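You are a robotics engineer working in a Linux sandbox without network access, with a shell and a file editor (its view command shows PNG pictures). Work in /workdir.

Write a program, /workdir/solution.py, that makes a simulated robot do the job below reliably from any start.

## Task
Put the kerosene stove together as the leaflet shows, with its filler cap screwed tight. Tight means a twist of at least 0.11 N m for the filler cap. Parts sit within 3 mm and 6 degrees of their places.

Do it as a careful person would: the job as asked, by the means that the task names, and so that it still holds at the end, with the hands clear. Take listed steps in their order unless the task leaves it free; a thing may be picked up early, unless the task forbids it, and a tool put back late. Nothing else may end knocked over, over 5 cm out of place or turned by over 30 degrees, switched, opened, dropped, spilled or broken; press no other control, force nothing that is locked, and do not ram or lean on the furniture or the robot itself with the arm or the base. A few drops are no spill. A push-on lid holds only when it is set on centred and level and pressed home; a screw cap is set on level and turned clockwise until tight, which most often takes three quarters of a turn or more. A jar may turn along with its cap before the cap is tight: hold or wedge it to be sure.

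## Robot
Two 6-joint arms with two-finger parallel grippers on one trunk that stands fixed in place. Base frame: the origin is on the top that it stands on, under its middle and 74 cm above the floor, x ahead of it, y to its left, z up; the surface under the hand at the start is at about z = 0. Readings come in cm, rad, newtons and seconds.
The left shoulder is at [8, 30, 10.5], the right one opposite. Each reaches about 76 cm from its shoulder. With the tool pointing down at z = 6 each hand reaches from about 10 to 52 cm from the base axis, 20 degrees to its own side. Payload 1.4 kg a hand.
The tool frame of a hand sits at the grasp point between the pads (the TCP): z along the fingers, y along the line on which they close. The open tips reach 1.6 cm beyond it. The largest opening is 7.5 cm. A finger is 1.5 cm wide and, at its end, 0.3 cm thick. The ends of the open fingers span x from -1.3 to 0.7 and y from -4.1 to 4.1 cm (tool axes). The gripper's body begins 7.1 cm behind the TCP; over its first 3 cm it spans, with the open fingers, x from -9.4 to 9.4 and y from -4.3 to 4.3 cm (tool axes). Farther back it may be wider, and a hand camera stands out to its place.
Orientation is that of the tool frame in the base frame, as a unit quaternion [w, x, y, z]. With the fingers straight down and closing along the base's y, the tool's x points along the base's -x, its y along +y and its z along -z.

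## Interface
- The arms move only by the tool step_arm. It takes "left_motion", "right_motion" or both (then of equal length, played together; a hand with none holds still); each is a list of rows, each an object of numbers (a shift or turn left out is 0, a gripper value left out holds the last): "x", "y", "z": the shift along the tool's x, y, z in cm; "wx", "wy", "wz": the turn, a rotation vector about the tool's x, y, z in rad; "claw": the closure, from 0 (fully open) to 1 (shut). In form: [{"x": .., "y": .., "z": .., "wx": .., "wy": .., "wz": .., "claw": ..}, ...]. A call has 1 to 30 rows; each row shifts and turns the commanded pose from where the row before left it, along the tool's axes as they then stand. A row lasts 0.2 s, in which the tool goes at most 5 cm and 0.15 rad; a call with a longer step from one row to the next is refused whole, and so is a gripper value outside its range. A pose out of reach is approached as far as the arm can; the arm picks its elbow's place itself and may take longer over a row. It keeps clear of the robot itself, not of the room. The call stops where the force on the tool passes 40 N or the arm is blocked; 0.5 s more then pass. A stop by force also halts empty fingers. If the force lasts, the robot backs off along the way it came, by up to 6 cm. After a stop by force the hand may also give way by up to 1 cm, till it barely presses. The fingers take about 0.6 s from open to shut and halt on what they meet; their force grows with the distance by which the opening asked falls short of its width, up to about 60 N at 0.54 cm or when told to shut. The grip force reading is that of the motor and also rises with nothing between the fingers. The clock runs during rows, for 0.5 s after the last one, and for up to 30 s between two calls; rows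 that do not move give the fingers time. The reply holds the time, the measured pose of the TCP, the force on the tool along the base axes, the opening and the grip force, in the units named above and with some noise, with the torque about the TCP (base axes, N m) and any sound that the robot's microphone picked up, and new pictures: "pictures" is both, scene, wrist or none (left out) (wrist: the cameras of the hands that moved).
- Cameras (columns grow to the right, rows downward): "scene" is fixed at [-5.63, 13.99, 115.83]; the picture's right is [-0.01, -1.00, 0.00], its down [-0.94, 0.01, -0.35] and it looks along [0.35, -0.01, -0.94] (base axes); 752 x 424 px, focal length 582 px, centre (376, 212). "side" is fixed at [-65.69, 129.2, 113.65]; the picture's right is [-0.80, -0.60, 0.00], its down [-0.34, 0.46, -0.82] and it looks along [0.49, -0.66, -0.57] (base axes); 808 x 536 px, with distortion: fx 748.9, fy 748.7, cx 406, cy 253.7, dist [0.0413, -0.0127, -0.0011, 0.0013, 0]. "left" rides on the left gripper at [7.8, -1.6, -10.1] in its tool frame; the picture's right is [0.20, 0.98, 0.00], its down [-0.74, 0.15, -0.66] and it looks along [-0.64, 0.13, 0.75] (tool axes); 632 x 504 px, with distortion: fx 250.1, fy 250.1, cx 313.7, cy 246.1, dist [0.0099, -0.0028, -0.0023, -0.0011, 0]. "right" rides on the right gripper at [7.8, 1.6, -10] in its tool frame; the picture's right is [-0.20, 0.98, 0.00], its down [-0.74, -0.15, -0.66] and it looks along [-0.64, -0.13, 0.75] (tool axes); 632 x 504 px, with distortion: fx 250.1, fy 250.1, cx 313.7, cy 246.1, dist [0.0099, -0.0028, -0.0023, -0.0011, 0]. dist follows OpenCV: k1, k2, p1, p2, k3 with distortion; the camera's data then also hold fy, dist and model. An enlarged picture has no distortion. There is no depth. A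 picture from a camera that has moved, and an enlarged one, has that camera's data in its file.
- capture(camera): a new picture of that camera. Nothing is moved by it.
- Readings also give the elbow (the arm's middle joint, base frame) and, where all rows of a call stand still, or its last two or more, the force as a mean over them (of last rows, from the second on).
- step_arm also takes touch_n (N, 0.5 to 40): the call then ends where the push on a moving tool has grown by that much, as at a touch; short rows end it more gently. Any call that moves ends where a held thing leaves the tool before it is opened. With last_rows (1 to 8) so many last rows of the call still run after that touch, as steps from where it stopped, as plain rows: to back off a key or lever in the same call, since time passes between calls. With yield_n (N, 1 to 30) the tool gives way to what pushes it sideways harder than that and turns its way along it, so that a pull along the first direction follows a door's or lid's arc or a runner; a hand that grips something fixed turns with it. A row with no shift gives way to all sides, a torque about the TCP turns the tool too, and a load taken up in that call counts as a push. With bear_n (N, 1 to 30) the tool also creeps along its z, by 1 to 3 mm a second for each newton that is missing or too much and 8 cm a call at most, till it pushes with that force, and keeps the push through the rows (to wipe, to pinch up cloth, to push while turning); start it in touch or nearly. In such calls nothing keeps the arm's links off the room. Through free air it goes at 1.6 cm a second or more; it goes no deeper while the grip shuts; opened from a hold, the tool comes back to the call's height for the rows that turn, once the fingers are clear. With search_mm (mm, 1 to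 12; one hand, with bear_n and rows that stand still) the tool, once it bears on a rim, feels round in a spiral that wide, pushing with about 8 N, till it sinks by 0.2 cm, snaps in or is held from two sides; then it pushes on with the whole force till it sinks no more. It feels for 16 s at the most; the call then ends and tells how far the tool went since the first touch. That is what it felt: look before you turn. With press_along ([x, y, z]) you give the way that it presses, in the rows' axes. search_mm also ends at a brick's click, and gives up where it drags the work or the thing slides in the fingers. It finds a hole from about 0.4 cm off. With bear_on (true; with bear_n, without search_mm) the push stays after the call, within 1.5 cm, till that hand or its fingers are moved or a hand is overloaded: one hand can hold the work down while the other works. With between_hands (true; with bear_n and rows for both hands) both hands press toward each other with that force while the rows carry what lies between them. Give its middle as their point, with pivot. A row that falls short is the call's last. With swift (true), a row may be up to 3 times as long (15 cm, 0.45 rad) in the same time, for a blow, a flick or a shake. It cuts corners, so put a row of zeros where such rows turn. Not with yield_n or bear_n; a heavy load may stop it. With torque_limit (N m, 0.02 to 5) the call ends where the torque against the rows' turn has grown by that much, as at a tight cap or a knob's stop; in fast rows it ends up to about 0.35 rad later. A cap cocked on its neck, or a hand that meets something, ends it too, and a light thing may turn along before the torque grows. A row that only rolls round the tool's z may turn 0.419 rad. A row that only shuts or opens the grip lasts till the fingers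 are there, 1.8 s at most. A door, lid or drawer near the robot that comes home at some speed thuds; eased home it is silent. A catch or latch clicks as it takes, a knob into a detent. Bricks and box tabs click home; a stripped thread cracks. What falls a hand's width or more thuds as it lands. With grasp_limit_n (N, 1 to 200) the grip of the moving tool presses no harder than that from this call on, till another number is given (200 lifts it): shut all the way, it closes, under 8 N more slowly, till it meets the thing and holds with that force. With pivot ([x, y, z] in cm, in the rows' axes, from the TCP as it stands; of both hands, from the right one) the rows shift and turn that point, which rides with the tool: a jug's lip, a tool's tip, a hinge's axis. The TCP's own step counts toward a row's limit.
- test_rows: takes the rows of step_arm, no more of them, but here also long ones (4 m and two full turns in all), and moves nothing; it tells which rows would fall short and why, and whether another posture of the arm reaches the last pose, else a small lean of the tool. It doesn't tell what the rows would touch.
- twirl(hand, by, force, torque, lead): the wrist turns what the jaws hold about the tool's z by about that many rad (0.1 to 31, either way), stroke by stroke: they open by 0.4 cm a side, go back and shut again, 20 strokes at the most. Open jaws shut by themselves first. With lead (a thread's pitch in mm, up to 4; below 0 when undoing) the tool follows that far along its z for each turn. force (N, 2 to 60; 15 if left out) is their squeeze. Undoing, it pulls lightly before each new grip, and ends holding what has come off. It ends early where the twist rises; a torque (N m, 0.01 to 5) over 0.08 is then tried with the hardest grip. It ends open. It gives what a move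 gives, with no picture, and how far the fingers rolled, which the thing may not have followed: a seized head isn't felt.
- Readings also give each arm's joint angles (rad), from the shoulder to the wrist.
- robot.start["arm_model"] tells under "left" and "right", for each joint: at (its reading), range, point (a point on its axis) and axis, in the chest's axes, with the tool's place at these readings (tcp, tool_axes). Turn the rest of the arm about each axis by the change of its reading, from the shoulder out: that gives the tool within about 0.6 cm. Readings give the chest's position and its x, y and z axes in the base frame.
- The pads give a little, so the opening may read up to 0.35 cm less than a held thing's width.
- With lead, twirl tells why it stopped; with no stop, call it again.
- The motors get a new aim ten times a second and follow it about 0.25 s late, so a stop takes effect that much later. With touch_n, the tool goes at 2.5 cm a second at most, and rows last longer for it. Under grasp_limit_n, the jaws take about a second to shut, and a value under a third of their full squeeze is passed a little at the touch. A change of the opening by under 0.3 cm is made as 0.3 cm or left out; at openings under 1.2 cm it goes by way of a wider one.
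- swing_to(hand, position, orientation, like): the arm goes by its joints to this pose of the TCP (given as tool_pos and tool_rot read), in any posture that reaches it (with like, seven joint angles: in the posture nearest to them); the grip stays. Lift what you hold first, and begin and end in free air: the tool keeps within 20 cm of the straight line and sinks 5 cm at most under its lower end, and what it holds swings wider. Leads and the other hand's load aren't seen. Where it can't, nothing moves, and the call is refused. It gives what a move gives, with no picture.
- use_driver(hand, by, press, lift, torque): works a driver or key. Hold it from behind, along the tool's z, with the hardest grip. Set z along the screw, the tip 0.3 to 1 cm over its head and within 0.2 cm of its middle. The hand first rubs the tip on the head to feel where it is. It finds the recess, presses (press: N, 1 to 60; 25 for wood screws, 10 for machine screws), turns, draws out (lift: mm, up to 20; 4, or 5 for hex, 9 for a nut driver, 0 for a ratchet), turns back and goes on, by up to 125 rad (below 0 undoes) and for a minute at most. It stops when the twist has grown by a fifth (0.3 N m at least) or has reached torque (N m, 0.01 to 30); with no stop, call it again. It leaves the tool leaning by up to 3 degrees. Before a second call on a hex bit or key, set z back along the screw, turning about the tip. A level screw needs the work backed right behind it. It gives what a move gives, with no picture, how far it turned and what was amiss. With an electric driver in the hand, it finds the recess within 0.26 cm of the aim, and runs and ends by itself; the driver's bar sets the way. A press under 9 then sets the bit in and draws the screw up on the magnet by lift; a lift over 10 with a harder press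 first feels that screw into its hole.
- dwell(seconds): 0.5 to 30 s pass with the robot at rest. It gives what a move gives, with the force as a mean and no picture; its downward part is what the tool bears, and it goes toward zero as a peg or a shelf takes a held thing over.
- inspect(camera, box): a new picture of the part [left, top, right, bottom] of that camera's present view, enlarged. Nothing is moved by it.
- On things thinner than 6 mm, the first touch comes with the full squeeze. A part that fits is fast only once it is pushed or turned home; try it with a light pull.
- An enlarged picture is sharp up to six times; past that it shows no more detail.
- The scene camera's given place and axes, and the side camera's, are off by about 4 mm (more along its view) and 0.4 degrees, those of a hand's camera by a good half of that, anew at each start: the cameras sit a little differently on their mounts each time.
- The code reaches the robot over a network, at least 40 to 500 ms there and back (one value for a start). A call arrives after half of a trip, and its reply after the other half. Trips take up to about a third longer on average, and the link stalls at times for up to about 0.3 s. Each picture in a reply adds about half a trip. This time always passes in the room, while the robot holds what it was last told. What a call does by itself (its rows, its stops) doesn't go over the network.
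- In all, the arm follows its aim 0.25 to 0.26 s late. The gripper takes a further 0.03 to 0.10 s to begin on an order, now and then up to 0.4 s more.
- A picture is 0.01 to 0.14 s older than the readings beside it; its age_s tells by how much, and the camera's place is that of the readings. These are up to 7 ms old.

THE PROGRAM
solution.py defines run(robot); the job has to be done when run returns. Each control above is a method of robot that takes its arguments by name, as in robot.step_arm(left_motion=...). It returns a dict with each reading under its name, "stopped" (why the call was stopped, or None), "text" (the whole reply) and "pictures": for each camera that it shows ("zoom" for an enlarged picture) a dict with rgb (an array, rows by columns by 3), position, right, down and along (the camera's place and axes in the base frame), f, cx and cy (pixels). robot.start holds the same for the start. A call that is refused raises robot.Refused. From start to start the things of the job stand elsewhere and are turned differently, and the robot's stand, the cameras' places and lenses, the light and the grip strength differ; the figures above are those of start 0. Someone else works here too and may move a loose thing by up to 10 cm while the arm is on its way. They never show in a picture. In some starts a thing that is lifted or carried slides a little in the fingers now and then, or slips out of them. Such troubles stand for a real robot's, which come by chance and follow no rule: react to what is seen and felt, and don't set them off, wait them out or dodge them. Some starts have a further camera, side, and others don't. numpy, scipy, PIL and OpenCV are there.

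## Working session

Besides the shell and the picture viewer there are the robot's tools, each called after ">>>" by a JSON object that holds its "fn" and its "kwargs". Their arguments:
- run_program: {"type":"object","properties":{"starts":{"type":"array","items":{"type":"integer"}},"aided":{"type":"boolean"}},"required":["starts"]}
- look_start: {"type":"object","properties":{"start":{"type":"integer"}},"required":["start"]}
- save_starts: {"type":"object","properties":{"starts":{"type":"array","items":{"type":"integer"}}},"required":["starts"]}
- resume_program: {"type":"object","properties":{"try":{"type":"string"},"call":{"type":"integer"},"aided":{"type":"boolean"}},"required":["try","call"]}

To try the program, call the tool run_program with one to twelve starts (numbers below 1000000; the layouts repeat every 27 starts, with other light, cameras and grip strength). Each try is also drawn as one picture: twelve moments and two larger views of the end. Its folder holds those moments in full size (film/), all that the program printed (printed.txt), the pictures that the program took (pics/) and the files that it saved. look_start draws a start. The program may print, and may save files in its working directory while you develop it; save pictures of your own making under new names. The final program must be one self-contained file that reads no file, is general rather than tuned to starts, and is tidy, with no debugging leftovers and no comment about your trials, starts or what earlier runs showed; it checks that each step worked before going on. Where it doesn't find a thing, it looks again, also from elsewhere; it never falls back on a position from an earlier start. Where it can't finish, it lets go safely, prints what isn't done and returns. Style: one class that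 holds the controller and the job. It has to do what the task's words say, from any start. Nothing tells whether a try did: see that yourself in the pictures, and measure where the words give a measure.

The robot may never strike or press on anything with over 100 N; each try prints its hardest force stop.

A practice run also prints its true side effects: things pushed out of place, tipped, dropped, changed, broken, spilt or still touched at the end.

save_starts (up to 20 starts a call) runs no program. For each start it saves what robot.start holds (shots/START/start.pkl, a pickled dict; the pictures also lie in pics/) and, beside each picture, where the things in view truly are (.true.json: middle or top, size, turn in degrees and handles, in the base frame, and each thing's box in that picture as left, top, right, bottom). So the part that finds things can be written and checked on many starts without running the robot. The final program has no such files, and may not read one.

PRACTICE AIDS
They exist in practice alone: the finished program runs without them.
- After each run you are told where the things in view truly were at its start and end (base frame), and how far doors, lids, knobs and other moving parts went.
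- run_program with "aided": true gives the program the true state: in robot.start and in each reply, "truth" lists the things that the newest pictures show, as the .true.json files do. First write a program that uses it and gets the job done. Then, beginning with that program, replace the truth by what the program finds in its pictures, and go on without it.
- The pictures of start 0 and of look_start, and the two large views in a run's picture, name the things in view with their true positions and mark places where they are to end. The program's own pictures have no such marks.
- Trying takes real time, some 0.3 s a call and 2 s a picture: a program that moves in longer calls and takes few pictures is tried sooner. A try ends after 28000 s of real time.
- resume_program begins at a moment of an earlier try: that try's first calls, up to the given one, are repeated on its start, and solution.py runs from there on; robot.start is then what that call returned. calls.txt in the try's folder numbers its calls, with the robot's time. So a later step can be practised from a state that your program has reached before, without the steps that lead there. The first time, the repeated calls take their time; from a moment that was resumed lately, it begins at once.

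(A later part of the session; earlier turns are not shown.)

>>> {"fn": "run_program", "kwargs": {"starts": [54,55,56,57,58,59,60,61,62,63,64,65], "aided": true}}

```text
start 54: the program ran to its end; ended at 832 s after 647 calls; force stops 0; side effects: none; picture: runs/024_start54/film.png
truly, at the start (base frame, cm): stove tank middle [35.1, 16.1, 5.2], turned -97.0 degrees; wick tube middle [28.8, -7.3, 4.0], turned -88.0 degrees; wick tube middle [28.9, -10.9, 4.0], turned -88.0 degrees; wick tube middle [29.1, -14.5, 4.0], turned -88.0 degrees; wick tube middle [29.2, -18.1, 4.0], turned -88.0 degrees; wick tube middle [33.2, -7.1, 4.0], turned -88.0 degrees; wick tube middle [33.3, -10.7, 4.0], turned -88.0 degrees; wick tube middle [33.4, -14.3, 4.0], turned -88.0 degrees; wick tube middle [33.6, -17.9, 4.0], turned -88.0 degrees; draught drum middle [47.6, -9.3, 3.9], turned -84.0 degrees; wide burner sleeve middle [41.6, -31.3, 4.9], turned 95.0 degrees; narrow burner sleeve middle [8.7, 6.6, 5.7], turned 82.0 degrees; flame spreader middle [11.9, -5.7, 1.5], turned 69.0 degrees; stove leg middle [18.1, 44.5, 8.3], turned -66.0 degrees; stove leg middle [19.7, 40.8, 8.3], turned -66.0 degrees; stove leg middle [21.4, 37.2, 8.3], turned -66.0 degrees
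truly, at the end (base frame, cm): stove tank middle [35.1, 16.2, 5.2], turned -97.0 degrees; wick tube middle [38.8, 14.1, 9.4], turned -54.0 degrees; wick tube middle [33.9, 20.3, 9.4], turned -35.0 degrees; wick tube middle [36.2, 12.1, 9.4], turned -85.0 degrees; wick tube middle [31.3, 18.3, 9.4], turned -52.0 degrees; wick tube middle [39.2, 17.2, 9.4], turned -21.0 degrees; wick tube middle [32.9, 12.4, 9.4], turned -67.0 degrees; wick tube middle [30.9, 15.1, 9.4], turned -66.0 degrees; wick tube middle [37.2, 19.9, 9.4], turned -6.0 degrees; draught drum middle [35.2, 16.0, 12.7], turned -63.0 degrees; wide burner sleeve middle [35.0, 16.1, 13.7], turned 153.0 degrees; narrow burner sleeve middle [35.1, 16.1, 14.5], turned 119.0 degrees; flame spreader middle [35.2, 16.0, 20.8], turned 121.0 degrees; stove leg middle [45.0, 14.9, 13.7], turned -126.0 degrees; stove leg middle [29.0, 8.2, 13.7], turned -112.0 degrees; stove leg middle [31.2, 25.4, 13.7], turned -127.0 degrees

start 55: the program ran to its end; ended at 897 s after 509 calls; force stops 0; side effects: none; picture: runs/024_start55/film.png
truly, at the start (base frame, cm): stove tank middle [37.6, 25.7, 5.2], turned -89.0 degrees; wick tube middle [26.7, 5.3, 4.0], turned -107.0 degrees; wick tube middle [25.6, 1.8, 4.0], turned -107.0 degrees; wick tube middle [24.6, -1.6, 4.0], turned -107.0 degrees; wick tube middle [23.5, -5.0, 4.0], turned -107.0 degrees; wick tube middle [30.9, 4.0, 4.0], turned -107.0 degrees; wick tube middle [29.8, 0.5, 4.0], turned -107.0 degrees; wick tube middle [28.8, -2.9, 4.0], turned -107.0 degrees; wick tube middle [27.7, -6.4, 4.0], turned -107.0 degrees; draught drum middle [43.3, 0.1, 3.9], turned -85.0 degrees; wide burner sleeve middle [49.5, -20.6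, 4.9], turned 101.0 degrees; narrow burner sleeve middle [15.9, 16.7, 5.7], turned -82.0 degrees; flame spreader middle [12.7, 3.9, 1.5], turned -70.0 degrees; stove leg middle [12.1, 49.8, 8.3], turned -53.0 degrees; stove leg middle [14.5, 46.6, 8.3], turned -53.0 degrees; stove leg middle [16.8, 43.4, 8.3], turned -53.0 degrees
truly, at the end (base frame, cm): stove tank middle [37.6, 25.7, 5.2], turned -89.0 degrees; wick tube middle [39.1, 29.8, 9.4], turned -44.0 degrees; wick tube middle [35.8, 29.7, 9.4], turned -13.0 degrees; wick tube middle [36.0, 21.7, 9.4], turned -57.0 degrees; wick tube middle [39.3, 21.8, 9.4], turned -73.0 degrees; wick tube middle [41.5, 27.4, 9.4], turned -43.0 degrees; wick tube middle [41.5, 24.2, 9.4], turned -89.0 degrees; wick tube middle [33.5, 27.3, 9.4], turned -60.0 degrees; wick tube middle [33.6, 23.9, 9.4], turned -25.0 degrees; draught drum middle [37.7, 25.7, 12.7], turned -55.0 degrees; wide burner sleeve middle [37.6, 25.7, 13.7], turned -172.0 degrees; narrow burner sleeve middle [37.6, 25.7, 14.5], turned -6.0 degrees; flame spreader middle [37.7, 25.7, 20.8], turned 6.0 degrees; stove leg middle [47.6, 26.0, 13.7], turned -118.0 degrees; stove leg middle [32.8, 16.9, 13.7], turned -105.0 degrees; stove leg middle [32.3, 34.3, 13.7], turned -76.0 degrees

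start 56: the program ran to its end; ended at 822 s after 504 calls; force stops 0; side effects: none; picture: runs/024_start56/film.png
truly, at the start (base frame, cm): stove tank middle [36.0, -24.4, 5.2], turned -95.0 degrees; wick tube middle [26.5, -47.2, 4.0], turned -94.0 degrees; wick tube middle [26.2, -50.8, 4.0], turned -94.0 degrees; wick tube middle [26.0, -54.4, 4.0], turned -94.0 degrees; wick tube middle [25.8, -57.9, 4.0], turned -94.0 degrees; wick tube middle [30.8, -47.4, 4.0], turned -94.0 degrees; wick tube middle [30.6, -51.0, 4.0], turned -94.0 degrees; wick tube middle [30.4, -54.6, 4.0], turned -94.0 degrees; wick tube middle [30.2, -58.2, 4.0], turned -94.0 degrees; draught drum middle [50.2, -49.1, 3.9], turned 173.0 degrees; wide burner sleeve middle [20.8, -70.9, 4.9], turned 159.0 degrees; narrow burner sleeve middle [34.7, -75.7, 5.7], turned -46.0 degrees; flame spreader middle [9.5, -48.0, 1.5], turned -44.0 degrees; stove leg middle [21.7, 5.4, 8.3], turned -87.0 degrees; stove leg middle [21.9, 1.4, 8.3], turned -87.0 degrees; stove leg middle [22.1, -2.6, 8.3], turned -87.0 degrees
truly, at the end (base frame, cm): stove tank middle [36.0, -24.4, 5.2], turned -95.0 degrees; wick tube middle [37.3, -28.4, 9.4], turned -51.0 degrees; wick tube middle [37.9, -20.5, 9.4], turned 41.0 degrees; wick tube middle [40.0, -23.1, 9.4], turned -22.0 degrees; wick tube middle [34.7, -20.3, 9.4], turned -22.0 degrees; wick tube middle [32.1, -22.4, 9.4], turned -35.0 degrees; wick tube middle [39.8, -26.3, 9.4], turned -38.0 degrees; wick tube middle [31.9, -25.6, 9.4], turned -34.0 degrees; wick tube middle [34.0, -28.1, 9.4], turned -20.0 degrees; draught drum middle [36.1, -24.3, 12.7], turned -162.0 degrees; wide burner sleeve middle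 [36.1, -24.4, 13.7], turned -116.0 degrees; narrow burner sleeve middle [36.1, -24.3, 14.5], turned 24.0 degrees; flame spreader middle [36.2, -24.3, 20.8], turned 85.0 degrees; stove leg middle [31.8, -15.3, 13.7], turned -155.0 degrees; stove leg middle [30.3, -32.6, 13.7], turned -155.0 degrees; stove leg middle [46.0, -25.2, 13.7], turned -90.0 degrees

start 57: the program ran to its end; ended at 930 s after 532 calls; force stops 0; side effects: none; picture: runs/024_start57/film.png
truly, at the start (base frame, cm): stove tank middle [40.9, 19.7, 5.2], turned -82.0 degrees; wick tube middle [22.7, -7.0, 4.0], turned -94.0 degrees; wick tube middle [22.4, -10.6, 4.0], turned -94.0 degrees; wick tube middle [22.2, -14.2, 4.0], turned -94.0 degrees; wick tube middle [21.9, -17.8, 4.0], turned -94.0 degrees; wick tube middle [27.1, -7.4, 4.0], turned -94.0 degrees; wick tube middle [26.8, -11.0, 4.0], turned -94.0 degrees; wick tube middle [26.6, -14.5, 4.0], turned -94.0 degrees; wick tube middle [26.3, -18.1, 4.0], turned -94.0 degrees; draught drum middle [42.6, -8.7, 3.9], turned -11.0 degrees; wide burner sleeve middle [27.6, -28.8, 4.9], turned 82.0 degrees; narrow burner sleeve middle [10.8, -3.8, 5.7], turned 166.0 degrees; flame spreader middle [21.4, 4.5, 1.5], turned -79.0 degrees; stove leg middle [23.0, 46.4, 8.3], turned -90.0 degrees; stove leg middle [23.0, 42.4, 8.3], turned -90.0 degrees; stove leg middle [23.0, 38.4, 8.3], turned -90.0 degrees
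truly, at the end (base frame, cm): stove tank middle [40.9, 19.7, 5.2], turned -82.0 degrees; wick tube middle [39.8, 15.6, 9.4], turned -50.0 degrees; wick tube middle [44.5, 21.9, 9.4], turned 12.0 degrees; wick tube middle [38.7, 23.4, 9.4], turned -21.0 degrees; wick tube middle [37.1, 17.6, 9.4], turned -35.0 degrees; wick tube middle [43.0, 16.1, 9.4], turned -85.0 degrees; wick tube middle [45.0, 18.7, 9.4], turned -36.0 degrees; wick tube middle [41.9, 23.9, 9.4], turned -37.0 degrees; wick tube middle [36.7, 20.8, 9.4], turned -52.0 degrees; draught drum middle [40.9, 19.7, 12.7], turned 13.0 degrees; wide burner sleeve middle [41.0, 19.7, 13.7], turned 121.0 degrees; narrow burner sleeve middle [41.0, 19.7, 14.5], turned -96.0 degrees; flame spreader middle [41.0, 19.7, 20.8], turned -41.0 degrees; stove leg middle [37.2, 10.5, 13.7], turned -158.0 degrees; stove leg middle [50.8, 21.2, 13.7], turned -124.0 degrees; stove leg middle [34.7, 27.6, 13.7], turned -111.0 degrees

start 58: the program ran to its end; ended at 767 s after 482 calls; force stops 0; side effects: none; picture: runs/024_start58/film.png
truly, at the start (base frame, cm): stove tank middle [36.8, 14.5, 5.2], turned -91.0 degrees; wick tube middle [18.6, -10.3, 4.0], turned -80.0 degrees; wick tube middle [19.2, -13.8, 4.0], turned -80.0 degrees; wick tube middle [19.9, -17.4, 4.0], turned -80.0 degrees; wick tube middle [20.5, -20.9, 4.0], turned -80.0 degrees; wick tube middle [22.9, -9.5, 4.0], turned -80.0 degrees; wick tube middle [23.5, -13.1, 4.0], turned -80.0 degrees; wick tube middle [24.2, -16.6, 4.0], turned -80.0 degrees; wick tube middle [24.8, -20.1, 4.0], turned -80.0 degrees; draught drum middle [44.6, -10.9, 3.9], turned -90.0 degrees; wide burner sleeve middle [41.0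, -31.8, 4.9], turned 52.0 degrees; narrow burner sleeve middle [30.8, -2.4, 5.7], turned -92.0 degrees; flame spreader middle [15.8, 13.4, 1.5], turned 95.0 degrees; stove leg middle [18.8, 41.2, 8.3], turned -96.0 degrees; stove leg middle [18.4, 37.2, 8.3], turned -96.0 degrees; stove leg middle [18.0, 33.2, 8.3], turned -96.0 degrees
truly, at the end (base frame, cm): stove tank middle [36.8, 14.5, 5.2], turned -91.0 degrees; wick tube middle [40.7, 12.8, 9.4], turned -45.0 degrees; wick tube middle [40.8, 16.0, 9.4], turned 17.0 degrees; wick tube middle [38.5, 18.5, 9.4], turned -33.0 degrees; wick tube middle [32.9, 16.2, 9.4], turned -31.0 degrees; wick tube middle [35.2, 18.6, 9.4], turned -14.0 degrees; wick tube middle [38.3, 10.6, 9.4], turned -63.0 degrees; wick tube middle [32.8, 13.0, 9.4], turned -61.0 degrees; wick tube middle [35.0, 10.6, 9.4], turned -33.0 degrees; draught drum middle [36.8, 14.5, 12.7], turned -49.0 degrees; wide burner sleeve middle [36.7, 14.5, 13.7], turned 116.0 degrees; narrow burner sleeve middle [36.9, 14.5, 14.5], turned -78.0 degrees; flame spreader middle [36.9, 14.5, 20.8], turned 169.0 degrees; stove leg middle [46.8, 14.3, 13.7], turned -120.0 degrees; stove leg middle [31.6, 6.0, 13.7], turned -152.0 degrees; stove leg middle [32.0, 23.3, 13.7], turned -106.0 degrees

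start 59: the program ran to its end; ended at 1168 s after 600 calls; force stops 0; side effects: none; picture: runs/024_start59/film.png
truly, at the start (base frame, cm): stove tank middle [33.2, -25.5, 5.2], turned 178.0 degrees; wick tube middle [22.2, -50.7, 4.0], turned -104.0 degrees; wick tube middle [21.3, -54.2, 4.0], turned -104.0 degrees; wick tube middle [20.4, -57.7, 4.0], turned -104.0 degrees; wick tube middle [19.6, -61.2, 4.0], turned -104.0 degrees; wick tube middle [26.4, -51.7, 4.0], turned -104.0 degrees; wick tube middle [25.6, -55.2, 4.0], turned -104.0 degrees; wick tube middle [24.7, -58.7, 4.0], turned -104.0 degrees; wick tube middle [23.8, -62.2, 4.0], turned -104.0 degrees; draught drum middle [45.2, -52.9, 3.9], turned -82.0 degrees; wide burner sleeve middle [35.1, -75.7, 4.9], turned -98.0 degrees; narrow burner sleeve middle [50.6, -27.8, 5.7], turned 88.0 degrees; flame spreader middle [11.5, -16.7, 1.5], turned -84.0 degrees; stove leg middle [23.4, 2.6, 8.3], turned -85.0 degrees; stove leg middle [23.7, -1.4, 8.3], turned -85.0 degrees; stove leg middle [24.0, -5.3, 8.3], turned -85.0 degrees
truly, at the end (base frame, cm): stove tank middle [33.2, -25.4, 5.2], turned 178.0 degrees; wick tube middle [34.9, -21.5, 9.4], turned -14.0 degrees; wick tube middle [34.8, -29.4, 9.4], turned -61.0 degrees; wick tube middle [37.2, -23.9, 9.4], turned 0.0 degrees; wick tube middle [29.2, -23.7, 9.4], turned -18.0 degrees; wick tube middle [31.6, -21.4, 9.4], turned -49.0 degrees; wick tube middle [37.2, -27.2, 9.4], turned -1.0 degrees; wick tube middle [29.1, -27.0, 9.4], turned -32.0 degrees; wick tube middle [31.4, -29.3, 9.4], turned -18.0 degrees; draught drum middle [33.2, -25.3, 12.7], turned -53.0 degrees; wide burner sleeve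 middle [33.3, -25.4, 13.7], turned -41.0 degrees; narrow burner sleeve middle [33.2, -25.4, 14.5], turned 62.0 degrees; flame spreader middle [33.3, -25.3, 20.8], turned -41.0 degrees; stove leg middle [42.0, -20.8, 13.7], turned 174.0 degrees; stove leg middle [24.7, -20.1, 13.7], turned -123.0 degrees; stove leg middle [32.8, -35.4, 13.7], turned -167.0 degrees

start 60: the program ran to its end; ended at 1218 s after 737 calls; force stops 0; side effects: none; picture: runs/024_start60/film.png
truly, at the start (base frame, cm): stove tank middle [41.8, -4.0, 5.2], turned 2.0 degrees; wick tube middle [22.5, -37.3, 4.0], turned -88.0 degrees; wick tube middle [22.6, -40.9, 4.0], turned -88.0 degrees; wick tube middle [22.8, -44.5, 4.0], turned -88.0 degrees; wick tube middle [22.9, -48.1, 4.0], turned -88.0 degrees; wick tube middle [26.9, -37.1, 4.0], turned -88.0 degrees; wick tube middle [27.0, -40.7, 4.0], turned -88.0 degrees; wick tube middle [27.2, -44.3, 4.0], turned -88.0 degrees; wick tube middle [27.3, -47.9, 4.0], turned -88.0 degrees; draught drum middle [45.0, -26.3, 3.9], turned -87.0 degrees; wide burner sleeve middle [56.0, -45.9, 4.9], turned -90.0 degrees; narrow burner sleeve middle [17.0, -12.9, 5.7], turned -157.0 degrees; flame spreader middle [27.9, -25.9, 1.5], turned -22.0 degrees; stove leg middle [24.5, 18.9, 8.3], turned -90.0 degrees; stove leg middle [24.5, 14.9, 8.3], turned -90.0 degrees; stove leg middle [24.5, 10.9, 8.3], turned -90.0 degrees
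truly, at the end (base frame, cm): stove tank middle [41.8, -4.0, 5.2], turned 2.0 degrees; wick tube middle [40.3, -8.0, 9.4], turned -89.0 degrees; wick tube middle [37.7, -2.5, 9.4], turned 33.0 degrees; wick tube middle [43.3, 0.0, 9.4], turned 51.0 degrees; wick tube middle [40.0, -0.1, 9.4], turned -14.0 degrees; wick tube middle [37.8, -5.7, 9.4], turned -59.0 degrees; wick tube middle [43.5, -7.9, 9.4], turned -58.0 degrees; wick tube middle [45.7, -2.2, 9.4], turned -44.0 degrees; wick tube middle [45.8, -5.5, 9.4], turned -48.0 degrees; draught drum middle [41.9, -3.9, 12.7], turned -54.0 degrees; wide burner sleeve middle [41.9, -3.9, 13.7], turned -52.0 degrees; narrow burner sleeve middle [41.9, -3.9, 14.5], turned 143.0 degrees; flame spreader middle [41.9, -3.8, 20.8], turned 17.0 degrees; stove leg middle [41.5, 6.0, 13.7], turned -84.0 degrees; stove leg middle [33.3, -9.2, 13.7], turned -79.0 degrees; stove leg middle [50.6, -8.7, 13.7], turned -114.0 degrees

start 61: the program ran to its end; ended at 1249 s after 890 calls; force stops 0; side effects: none; picture: runs/024_start61/film.png
truly, at the start (base frame, cm): stove tank middle [36.4, -22.8, 5.2], turned -89.0 degrees; wick tube middle [21.4, -52.9, 4.0], turned -88.0 degrees; wick tube middle [21.5, -56.5, 4.0], turned -88.0 degrees; wick tube middle [21.6, -60.1, 4.0], turned -88.0 degrees; wick tube middle [21.7, -63.7, 4.0], turned -88.0 degrees; wick tube middle [25.8, -52.8, 4.0], turned -88.0 degrees; wick tube middle [25.9, -56.4, 4.0], turned -88.0 degrees; wick tube middle [26.0, -60.0, 4.0], turned -88.0 degrees; wick tube middle [26.1, -63.6, 4.0], turned -88.0 degrees; draught drum middle [40.4, -54.1, 3.9], turned 17.0 degrees; wide burner sleeve middle [41.7, -73.9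, 4.9], turned -79.0 degrees; narrow burner sleeve middle [16.4, -30.4, 5.7], turned 40.0 degrees; flame spreader middle [4.5, -47.7, 1.5], turned -95.0 degrees; stove leg middle [20.6, 6.5, 8.3], turned -99.0 degrees; stove leg middle [19.9, 2.5, 8.3], turned -99.0 degrees; stove leg middle [19.3, -1.4, 8.3], turned -99.0 degrees
truly, at the end (base frame, cm): stove tank middle [36.3, -22.8, 5.2], turned -88.0 degrees; wick tube middle [38.0, -26.7, 9.4], turned -75.0 degrees; wick tube middle [40.3, -24.3, 9.4], turned -30.0 degrees; wick tube middle [40.2, -21.0, 9.4], turned 3.0 degrees; wick tube middle [32.4, -24.5, 9.4], turned -13.0 degrees; wick tube middle [34.5, -18.9, 9.4], turned -28.0 degrees; wick tube middle [37.8, -18.9, 9.4], turned 47.0 degrees; wick tube middle [32.3, -21.3, 9.4], turned 5.0 degrees; wick tube middle [34.8, -26.8, 9.4], turned -13.0 degrees; draught drum middle [36.4, -22.9, 12.7], turned 65.0 degrees; wide burner sleeve middle [36.3, -22.8, 13.7], turned -11.0 degrees; narrow burner sleeve middle [36.3, -22.8, 14.5], turned -2.0 degrees; flame spreader middle [36.3, -22.8, 20.8], turned -18.0 degrees; stove leg middle [46.4, -22.5, 13.7], turned 130.0 degrees; stove leg middle [31.6, -31.6, 13.7], turned -161.0 degrees; stove leg middle [31.1, -14.3, 13.7], turned -149.0 degrees

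start 62: the program ran to its end; ended at 925 s after 683 calls; force stops 0; side effects: none; picture: runs/024_start62/film.png
truly, at the start (base frame, cm): stove tank middle [34.0, 20.4, 5.2], turned -94.0 degrees; wick tube middle [10.1, -1.1, 4.0], turned -80.0 degrees; wick tube middle [10.7, -4.6, 4.0], turned -80.0 degrees; wick tube middle [11.4, -8.2, 4.0], turned -80.0 degrees; wick tube middle [12.0, -11.7, 4.0], turned -80.0 degrees; wick tube middle [14.4, -0.3, 4.0], turned -80.0 degrees; wick tube middle [15.0, -3.9, 4.0], turned -80.0 degrees; wick tube middle [15.7, -7.4, 4.0], turned -80.0 degrees; wick tube middle [16.3, -10.9, 4.0], turned -80.0 degrees; draught drum middle [35.2, -7.9, 3.9], turned -70.0 degrees; wide burner sleeve middle [38.3, -29.1, 4.9], turned 139.0 degrees; narrow burner sleeve middle [9.4, 12.1, 5.7], turned -81.0 degrees; flame spreader middle [15.2, 21.3, 1.5], turned -87.0 degrees; stove leg middle [16.8, 45.8, 8.3], turned -74.0 degrees; stove leg middle [18.0, 42.0, 8.3], turned -74.0 degrees; stove leg middle [19.1, 38.2, 8.3], turned -74.0 degrees
truly, at the end (base frame, cm): stove tank middle [34.0, 20.4, 5.2], turned -94.0 degrees; wick tube middle [32.6, 24.4, 9.4], turned -2.0 degrees; wick tube middle [29.9, 19.1, 9.4], turned -48.0 degrees; wick tube middle [38.0, 21.8, 9.4], turned 12.0 degrees; wick tube middle [35.9, 24.3, 9.4], turned -36.0 degrees; wick tube middle [37.8, 18.5, 9.4], turned -19.0 degrees; wick tube middle [35.3, 16.4, 9.4], turned -51.0 degrees; wick tube middle [32.0, 16.6, 9.4], turned -18.0 degrees; wick tube middle [30.1, 22.3, 9.4], turned -18.0 degrees; draught drum middle [33.9, 20.5, 12.7], turned -44.0 degrees; wide burner sleeve middle [34.0, 20.4, 13.7],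 turned -137.0 degrees; narrow burner sleeve middle [33.9, 20.4, 14.5], turned -56.0 degrees; flame spreader middle [34.0, 20.4, 20.8], turned -150.0 degrees; stove leg middle [44.0, 19.7, 13.7], turned -175.0 degrees; stove leg middle [28.4, 12.1, 13.7], turned -107.0 degrees; stove leg middle [29.6, 29.4, 13.7], turned -139.0 degrees

start 63: the program ran to its end; ended at 1023 s after 501 calls; force stops 0; side effects: none; picture: runs/024_start63/film.png
truly, at the start (base frame, cm): stove tank middle [39.7, 31.8, 5.2], turned 91.0 degrees; wick tube middle [19.6, 11.8, 4.0], turned -93.0 degrees; wick tube middle [19.4, 8.2, 4.0], turned -93.0 degrees; wick tube middle [19.3, 4.6, 4.0], turned -93.0 degrees; wick tube middle [19.1, 1.0, 4.0], turned -93.0 degrees; wick tube middle [24.0, 11.6, 4.0], turned -93.0 degrees; wick tube middle [23.8, 8.0, 4.0], turned -93.0 degrees; wick tube middle [23.7, 4.4, 4.0], turned -93.0 degrees; wick tube middle [23.5, 0.8, 4.0], turned -93.0 degrees; draught drum middle [44.6, 7.9, 3.9], turned -88.0 degrees; wide burner sleeve middle [27.3, -14.4, 4.9], turned -147.0 degrees; narrow burner sleeve middle [51.7, -7.2, 5.7], turned -69.0 degrees; flame spreader middle [19.1, 37.0, 1.5], turned -25.0 degrees; stove leg middle [2.5, 52.7, 8.3], turned -54.0 degrees; stove leg middle [4.8, 49.4, 8.3], turned -54.0 degrees; stove leg middle [7.1, 46.2, 8.3], turned -54.0 degrees
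truly, at the end (base frame, cm): stove tank middle [39.8, 31.8, 5.2], turned 91.0 degrees; wick tube middle [41.3, 35.8, 9.4], turned 34.0 degrees; wick tube middle [41.4, 27.9, 9.4], turned -61.0 degrees; wick tube middle [35.7, 33.4, 9.4], turned -45.0 degrees; wick tube middle [38.0, 35.7, 9.4], turned 1.0 degrees; wick tube middle [38.1, 27.8, 9.4], turned -43.0 degrees; wick tube middle [43.7, 33.5, 9.4], turned 19.0 degrees; wick tube middle [43.7, 30.2, 9.4], turned -44.0 degrees; wick tube middle [35.8, 30.1, 9.4], turned -14.0 degrees; draught drum middle [39.8, 31.9, 12.7], turned -57.0 degrees; wide burner sleeve middle [39.8, 31.7, 13.7], turned -88.0 degrees; narrow burner sleeve middle [39.8, 31.8, 14.5], turned -23.0 degrees; flame spreader middle [39.9, 31.8, 20.8], turned -113.0 degrees; stove leg middle [44.6, 40.5, 13.7], turned -155.0 degrees; stove leg middle [44.9, 23.2, 13.7], turned 179.0 degrees; stove leg middle [29.8, 31.6, 13.7], turned -165.0 degrees

start 64: the program ran to its end; ended at 1128 s after 726 calls; force stops 0; side effects: none; picture: runs/024_start64/film.png
truly, at the start (base frame, cm): stove tank middle [34.1, -14.0, 5.2], turned -88.0 degrees; wick tube middle [17.2, -38.8, 4.0], turned -126.0 degrees; wick tube middle [15.1, -41.7, 4.0], turned -126.0 degrees; wick tube middle [13.0, -44.6, 4.0], turned -126.0 degrees; wick tube middle [10.9, -47.5, 4.0], turned -126.0 degrees; wick tube middle [20.8, -41.4, 4.0], turned -126.0 degrees; wick tube middle [18.7, -44.3, 4.0], turned -126.0 degrees; wick tube middle [16.5, -47.2, 4.0], turned -126.0 degrees; wick tube middle [14.4, -50.1, 4.0], turned -126.0 degrees; draught drum middle [38.5, -43.0, 3.9], turned 152.0 degrees; wide burner sleeve middle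 [34.5, -65.6, 4.9], turned -11.0 degrees; narrow burner sleeve middle [53.0, -24.4, 5.7], turned -123.0 degrees; flame spreader middle [18.5, -61.6, 1.5], turned -152.0 degrees; stove leg middle [22.8, 19.2, 8.3], turned -94.0 degrees; stove leg middle [22.5, 15.2, 8.3], turned -94.0 degrees; stove leg middle [22.3, 11.2, 8.3], turned -94.0 degrees
truly, at the end (base frame, cm): stove tank middle [34.1, -14.0, 5.2], turned -88.0 degrees; wick tube middle [30.0, -12.4, 9.4], turned 4.0 degrees; wick tube middle [32.3, -10.1, 9.4], turned -2.0 degrees; wick tube middle [32.5, -17.9, 9.4], turned -12.0 degrees; wick tube middle [35.5, -9.9, 9.4], turned 47.0 degrees; wick tube middle [30.1, -15.7, 9.4], turned -28.0 degrees; wick tube middle [38.0, -15.5, 9.4], turned -13.0 degrees; wick tube middle [35.8, -17.9, 9.4], turned -11.0 degrees; wick tube middle [37.9, -12.3, 9.4], turned -60.0 degrees; draught drum middle [34.1, -13.9, 12.7], turned -160.0 degrees; wide burner sleeve middle [34.1, -14.0, 13.7], turned 68.0 degrees; narrow burner sleeve middle [34.2, -13.9, 14.5], turned -107.0 degrees; flame spreader middle [34.2, -13.9, 20.8], turned -18.0 degrees; stove leg middle [28.8, -5.4, 13.7], turned -145.0 degrees; stove leg middle [29.3, -22.7, 13.7], turned -148.0 degrees; stove leg middle [44.1, -13.7, 13.7], turned -100.0 degrees

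start 65: the program ran to its end; ended at 933 s after 540 calls; force stops 0; side effects: none; picture: runs/024_start65/film.png
truly, at the start (base frame, cm): stove tank middle [35.1, 14.6, 5.2], turned -86.0 degrees; wick tube middle [14.9, -10.9, 4.0], turned -98.0 degrees; wick tube middle [14.4, -14.5, 4.0], turned -98.0 degrees; wick tube middle [13.8, -18.0, 4.0], turned -98.0 degrees; wick tube middle [13.3, -21.6, 4.0], turned -98.0 degrees; wick tube middle [19.2, -11.6, 4.0], turned -98.0 degrees; wick tube middle [18.7, -15.1, 4.0], turned -98.0 degrees; wick tube middle [18.2, -18.7, 4.0], turned -98.0 degrees; wick tube middle [17.7, -22.3, 4.0], turned -98.0 degrees; draught drum middle [45.9, -9.7, 3.9], turned -88.0 degrees; wide burner sleeve middle [34.2, -32.3, 4.9], turned -6.0 degrees; narrow burner sleeve middle [29.3, -4.1, 5.7], turned 169.0 degrees; flame spreader middle [10.6, -0.5, 1.5], turned 93.0 degrees; stove leg middle [20.7, 47.9, 8.3], turned -100.0 degrees; stove leg middle [20.0, 44.0, 8.3], turned -100.0 degrees; stove leg middle [19.3, 40.0, 8.3], turned -100.0 degrees
truly, at the end (base frame, cm): stove tank middle [43.2, 12.8, 5.2], turned -86.0 degrees; wick tube middle [39.3, 10.9, 9.4], turned -54.0 degrees; wick tube middle [47.1, 14.7, 9.4], turned 6.0 degrees; wick tube middle [41.8, 8.7, 9.4], turned -40.0 degrees; wick tube middle [39.1, 14.1, 9.4], turned -40.0 degrees; wick tube middle [47.3, 11.4, 9.4], turned -25.0 degrees; wick tube middle [45.1, 9.0, 9.4], turned -72.0 degrees; wick tube middle [44.5, 16.9, 9.4], turned -40.0 degrees; wick tube middle [41.3, 16.7, 9.4], turned -41.0 degrees; draught drum middle [43.3, 12.7, 12.7], turned -83.0 degrees; wide burner sleeve middle [43.3, 12.8, 13.7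], turned 101.0 degrees; narrow burner sleeve middle [43.3, 12.8, 14.5], turned -157.0 degrees; flame spreader middle [43.3, 12.8, 20.8], turned 157.0 degrees; stove leg middle [53.2, 13.5, 13.7], turned -174.0 degrees; stove leg middle [38.8, 3.8, 13.7], turned 141.0 degrees; stove leg middle [37.6, 21.2, 13.7], turned -133.0 degrees
```

```bash
cd /workdir/w; cat dr.py; python3 dr.py 024 54 55 56 57 58 59 60 61 62 63 64 65 | cut -c1-220 | head -150
```

```text
import re,sys
for s in sys.argv[2:]:
    out='## '+s+' '; seek=0; dips=0; prev=None
    for l in open(f'/workdir/runs/{sys.argv[1]}_start{s}/log.txt'):
        m=re.match(r'\[(\d+)\]',l); n=m and m[1]; w=l.split(); t=None
        if 'SEEK' in l: seek+=1
        if ' dip ' in l: dips+=1
        if '=====' in l:
            m=re.search(r'===== (\w+).* (l|r)\w+ ([\d.]+) tilt ([-\d.]+)',l); t=f" {m[1][:4]}:{m[2]}{float(m[3]):.0f}/{m[4]}"+('>' if 'RELAY' in l else '')
        elif 'DROP' in l: t=f' DROP{n}'
        elif 'seated' in l: t=f' ok{dips if dips>1 else ""}'+('' if 'True' in l else '?')+';'; dips=0
        elif 'TROUBLE' in l or 'Error' in l or 'Stopped' in l or 'Not in place' in l:
            if 'left the tool' in l and 'DROP' in prev: continue
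            t=f' [{n} '+re.sub(r'\[\d+\]|stopped in row \d+ \(\w+ hand\): |; the commanded.*|TEXT step_arm|TROUBLE |the ','',l.strip())[:38].strip()+']'
        if t and re.sub(r'\d','',t)!=re.sub(r'\d','',prev or ''): out+=(f' s{seek}' if seek else '')+t; seek=0; prev=t
    print(out[:1300])
## 54  cap:l6/0.3 [35 cap is not where it was] cap:l6/0 ok; wick:l3/0.65 ok; wick:l3/0.5 ok; wick:l3/0.5 ok; wick:l3/0.65 ok; wick:l3/0.5 ok; wick:l3/0.65 ok; wick:l3/0.65 ok; wick:l3/0.85 ok; drum:l3/0.85 ok4; wide:r4/0
## 55  cap:l5/0.15 ok; wick:l3/0.5 ok; wick:l3/0.5 ok; wick:l3/0.5 ok; wick:l3/0.35 ok; wick:l3/0.35 ok; wick:l3/0.5 ok; wick:l3/0.65 ok; wick:l3/0.5 ok; drum:l3/0.65 ok2; wide:r10/0.5> ok; wide:l3/0.65 ok2; narr:l3/0.65
## 56  cap:r4/0.15 ok; wick:r2/0.35 ok; wick:r2/0.35 ok; wick:r2/0.35 ok; wick:r3/0.35 ok; wick:r2/0.35 ok; wick:r3/0.35 ok; wick:r3/0.35 ok; wick:r2/0.5 ok; drum:r3/0.65 ok2; wide:r3/0.65 ok2; narr:r3/0.85 ok; spre:r2/0
## 57  cap:l5/0.15 ok; wick:l3/0.5 ok; wick:l3/0.5 ok; wick:l3/0.65 ok; wick:l3/0.5 ok; wick:l3/0.65 ok; wick:l3/0.65 ok; wick:l3/0.65 ok; wick:l3/0.85 ok; drum:l3/0.85 ok2; wide:l3/0.85 ok2; narr:l3/0.85 [297 held thing
## 58  cap:l4/0 ok; wick:l3/0.5 ok; wick:l3/0.5 ok; wick:l3/0.35 ok; wick:l3/0.35 ok; wick:l3/0.5 ok; wick:l3/0.65 ok; wick:l3/0.5 ok; wick:l3/0.85 ok; drum:l3/0.5 ok2; wide:r4/0.85 ok2; narr:l3/0.85 ok; spre:l2/0.5 ok; 
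## 59  cap:r5/0 ok; wick:r2/0.35 ok; wick:r2/0.2 ok; wick:r2/0.2 ok; wick:r2/0.35 ok; wick:r2/0.35 ok; wick:r3/0.35 ok; wick:r2/0.35 ok; wick:r2/0.5 ok; drum:r2/0.5 ok2; wide:r3/0.65 ok2; narr:r3/0.65 [308 held thing lef
## 60  cap:r6/0.3 ok; wick:r3/0.5 ok; wick:r3/0.5 ok; wick:r3/0.5 ok; wick:r3/0.5 ok; wick:r3/0.35 ok; wick:r3/0.5 ok; wick:r3/0.35 ok; wick:r3/0.35 ok; drum:r3/0.65 ok2; wide:r3/0.85 ok4; narr:r3/0.85 ok; spre:r3/0.65 [
## 61  cap:r4/0.15 ok; wick:r2/0.5 ok; wick:r2/0.35 ok; wick:r2/0.35 ok; wick:r2/0.35 ok; wick:r2/0.35 ok; wick:r3/0.35 ok; wick:r2/0.35 ok; wick:r2/0.5 ok; drum:r2/0.5 ok2; wide:r3/0.85 ok2; narr:r9/0.2> ok; narr:r2/0.6
## 62  cap:l5/0 ok; wick:l2/0.35 ok; wick:l2/0.35 ok; wick:l2/0.2 ok; wick:l2/0.2 ok; wick:l3/0.35 ok; wick:l2/0.2 ok; wick:l3/0.35 ok; wick:l3/0.65 ok; drum:l2/0.5 ok2; wide:r9/0.2> ok; wide:l3/0.65 ok2; narr:l3/0.65 ok
## 63  cap:l6/0.45 ok; wick:l2/0.35 ok; wick:l3/0.35 ok; wick:l2/0.5 ok; wick:l3/0.35 ok; wick:l2/0.35 ok; wick:l3/0.35 ok; wick:l2/0.5 ok; wick:l2/0.5 ok; drum:l2/0.5 ok2; wide:l3/0.65 ok2; narr:l3/0.85 ok; spre:l3/0.5 
## 64  cap:r5/0.15 ok; wick:r2/0.35 ok; wick:r2/0.35 ok; wick:r3/0.35 ok; wick:r3/0.35 ok; wick:r2/0.35 ok; wick:r2/0.35 ok; wick:r2/0.2 ok; wick:r2/0.35 ok; drum:r2/0.5 ok2; wide:r3/0.65 ok2; narr:r3/0.85 ok; spre:r2/0.
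## 65  cap:l4/0 [38 tank is not where it was] cap:l5/0 ok; wick:l3/0.5 ok; wick:l3/0.5 ok; wick:l3/0.5 ok; wick:l3/0.5 ok; wick:l3/0.65 ok; wick:l3/0.65 ok; wick:l3/0.65 ok; wick:l3/0.85 ok; drum:l3/0.65 ok2; wide:r10/0.
```

```bash
cd /workdir/w; python3 dr.py 024 54 55 56 57 58 59 60 61 62 63 64 65 | sed -E 's/ wick:[lr][0-9]+\/[-0-9.]+ ok;//g'; for s in 54 55 56 57 58 59 60 61 62 63 64 65; do tail -2 ../runs/024_start$s/log.txt | tr '\n' ' '; echo; done
```

```text
## 54  cap:l6/0.3 [35 cap is not where it was] cap:l6/0 ok; drum:l3/0.85 ok4; wide:r4/0.85 ok2; narr:l3/0.65 ok; spre:l2/0.65 ok; leg:l3/0.5 ok; leg:l5/0.5 ok2; leg:l3/0.5 ok; plat:l4/0.65 ok; supp:l5/0.65 ok2; supp:l3/0.65 ok6; [513 no way to take support to its place] [None Stopped, as support could not be put i] [None Not in place: support]
## 55  cap:l5/0.15 ok; drum:l3/0.65 ok2; wide:r10/0.5> ok; wide:l3/0.65 ok2; narr:l3/0.65 ok; spre:l2/0.5 ok; leg:l3/0.5 ok; leg:l3/0.5 ok; leg:l5/0.5 ok; plat:l4/0.65 ok; supp:l4/0.85 ok4; supp:l3/0.65 ok6; supp:l5/0.65 ok4;
## 56  cap:r4/0.15 ok; drum:r3/0.65 ok2; wide:r3/0.65 ok2; narr:r3/0.85 ok; spre:r2/0.5 ok; leg:r3/0.65 ok; leg:r3/0.5 ok; leg:r2/0.65 ok; plat:r12/0.35> ok; plat:r4/0.65 ok; supp:r3/0.65 ok2; supp:r5/0.65 ok3; supp:r14/-0.35> ok; supp:r5/0.65 ok3;
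## 57  cap:l5/0.15 ok; drum:l3/0.85 ok2; wide:l3/0.85 ok2; narr:l3/0.85 [297 held thing left tool] narr:l4/0.85 ok; spre:l3/0.65 ok; leg:l3/0.65 ok; leg:l2/0.5 ok; leg:l5/0.65 ok5; plat:l4/0.65 ok; supp:l4/0.85 ok2; supp:l5/0.65 ok3; supp:l10/0.65 ok2;
## 58  cap:l4/0 ok; drum:l3/0.5 ok2; wide:r4/0.85 ok2; narr:l3/0.85 ok; spre:l2/0.5 ok; leg:l3/0.5 ok; leg:l5/0.5 ok; leg:l4/0.35 ok; plat:l4/0.5 ok; supp:l3/0.65 ok2; supp:l5/0.5 ok2; supp:l3/0.65 ok6;
## 59  cap:r5/0 ok; drum:r2/0.5 ok2; wide:r3/0.65 ok2; narr:r3/0.65 [308 held thing left tool] narr:r12/-1.25> ok; narr:r2/0.85 ok; spre:r9/0.05> ok; spre:r2/0.5 ok; leg:r3/0.5 ok; leg:r2/0.65 ok; leg:r2/0.5 ok; plat:r4/0.5 ok; supp:r3/0.65 ok7; supp:r5/0.65 ok2; supp:r5/0.85 ok8;
## 60  cap:r6/0.3 ok; drum:r3/0.65 ok2; wide:r3/0.85 ok4; narr:r3/0.85 ok; spre:r3/0.65 [335 spreader is not where it was] spre:r3/0.65 ok; leg:l3/0.65 ok; leg:l3/0.65 ok; leg:r4/0.65 ok; plat:r5/0.65 ok; supp:l4/0.65 ok6; supp:r7/0.85 ok4; supp:r8/0.65 [608 support does not go in] supp:r5/0.65 [695 support does not go in] supp:r11/0.65> ok33; supp:r5/0.65 ok2;
## 61  cap:r4/0.15 ok; drum:r2/0.5 ok2; wide:r3/0.85 ok2; narr:r9/0.2> ok; narr:r2/0.65 ok; spre:r2/0.5 ok; leg:r4/0.65 ok; leg:r2/0.5 ok; leg:r2/0.65 ok; plat:r12/0.35> ok; plat:r4/0.65 ok; supp:r6/0.65 ok6; supp:r8/0.65 ok11; supp:r8/0.65 [558 support is not where it was] s1 supp:r22/2.4> [588 fingers missed support] supp:r25/2.4> [615 fingers missed support] supp:r28/2.4> [645 fingers missed support] supp:r31/2.4> [672 fingers missed support] supp:r34/2.4> [698 fingers missed support] supp:r37/2.4> [728 fingers missed support] supp:r40/2.4> [751 fingers missed support] supp:r43/2.4> [777 fingers missed support] supp:r46/2.4> [798 fingers missed support] supp:r49/2.4> [823 fingers missed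 support] supp:r52/2.4> [848 fingers missed support] supp:r55/2.4> [876 fingers missed support] [None Stopped, as support could not be put i] [None Not in place: support]
## 62  cap:l5/0 ok; drum:l2/0.5 ok2; wide:r9/0.2> ok; wide:l3/0.65 ok2; narr:l3/0.65 ok; spre:l3/0.35 ok; leg:l3/0.65 ok; leg:l3/0.5 ok; leg:l3/0.5 ok; plat:l4/0.5 ok; supp:l3/0.65 ok4; supp:l5/0.65 ok8; supp:l3/0.65 [513 support is not where it was] s3 supp:l29/2.15> [545 fingers missed support] supp:l31/1.85> [561 support is not where it was] s2 [579 no way to take support to its place] [None Stopped, as support could not be put i] [None Not in place: support]
## 63  cap:l6/0.45 ok; drum:l2/0.5 ok2; wide:l3/0.65 ok2; narr:l3/0.85 ok; spre:l3/0.5 ok; leg:l3/0.5 ok; leg:l3/0.65 ok5; leg:l3/0.5 ok; plat:l4/0.5 ok; supp:l3/0.85 ok2; supp:l5/0.65 ok2; supp:l5/0.65 ok2;
## 64  cap:r5/0.15 ok; drum:r2/0.5 ok2; wide:r3/0.65 ok2; narr:r3/0.85 ok; spre:r2/0.65 [321 held thing left tool] spre:r3/0.65 ok; leg:r3/0.65 ok; leg:r3/0.65 [381 leg slid through fingers] s3 leg:l3/0.5 ok2; leg:r3/0.65 ok; plat:l5/0.65 ok2; supp:r4/0.65 ok3; [499 support does not sit in its place] supp:r5/0.85 ok6; supp:l6/0.85 ok6; supp:r10/0.65 [601 fingers missed support] [616 no way to take support to its place] [None Stopped, as support could not be put i] [None Not in place: support]
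## 65  cap:l4/0 [38 tank is not where it was] cap:l5/0 ok; drum:l3/0.65 ok2; wide:r10/0.35> ok; wide:l3/0.65 ok2; narr:l3/0.85 ok; spre:l3/0.65 ok; leg:l3/0.5 ok; leg:l3/0.5 ok; leg:l5/0.65 ok; plat:l4/0.65 ok; supp:l3/0.85 ok2; supp:l5/0.65 ok6; supp:l3/0.65 ok2;
Not in place: support cpu 36.611738163 
The stove is put together. cpu 33.12626295 
The stove is put together. cpu 36.123562362 
The stove is put together. cpu 33.954140375 
The stove is put together. cpu 32.097201979 
The stove is put together. cpu 40.719214294 
The stove is put together. cpu 41.430443998 
Not in place: support cpu 68.918786701 
Not in place: support cpu 51.560240713 
The stove is put together. cpu 33.288103036 
Not in place: support cpu 75.141195023 
The stove is put together. cpu 35.812332124 
```

```bash
cd /workdir/runs; ls 024_start54 024_start54/film
```

```text
024_start54:
calls.pkl
calls.txt
film
film.png
log.txt
pics
printed.txt
solution.py
stove_used.py

024_start54/film:
00_0s.png
01_44s.png
02_97s.png
03_164s.png
04_263s.png
05_363s.png
06_564s.png
07_781s.png
08_815s.png
09_820s.png
10_827s.png
11_832s.png
```

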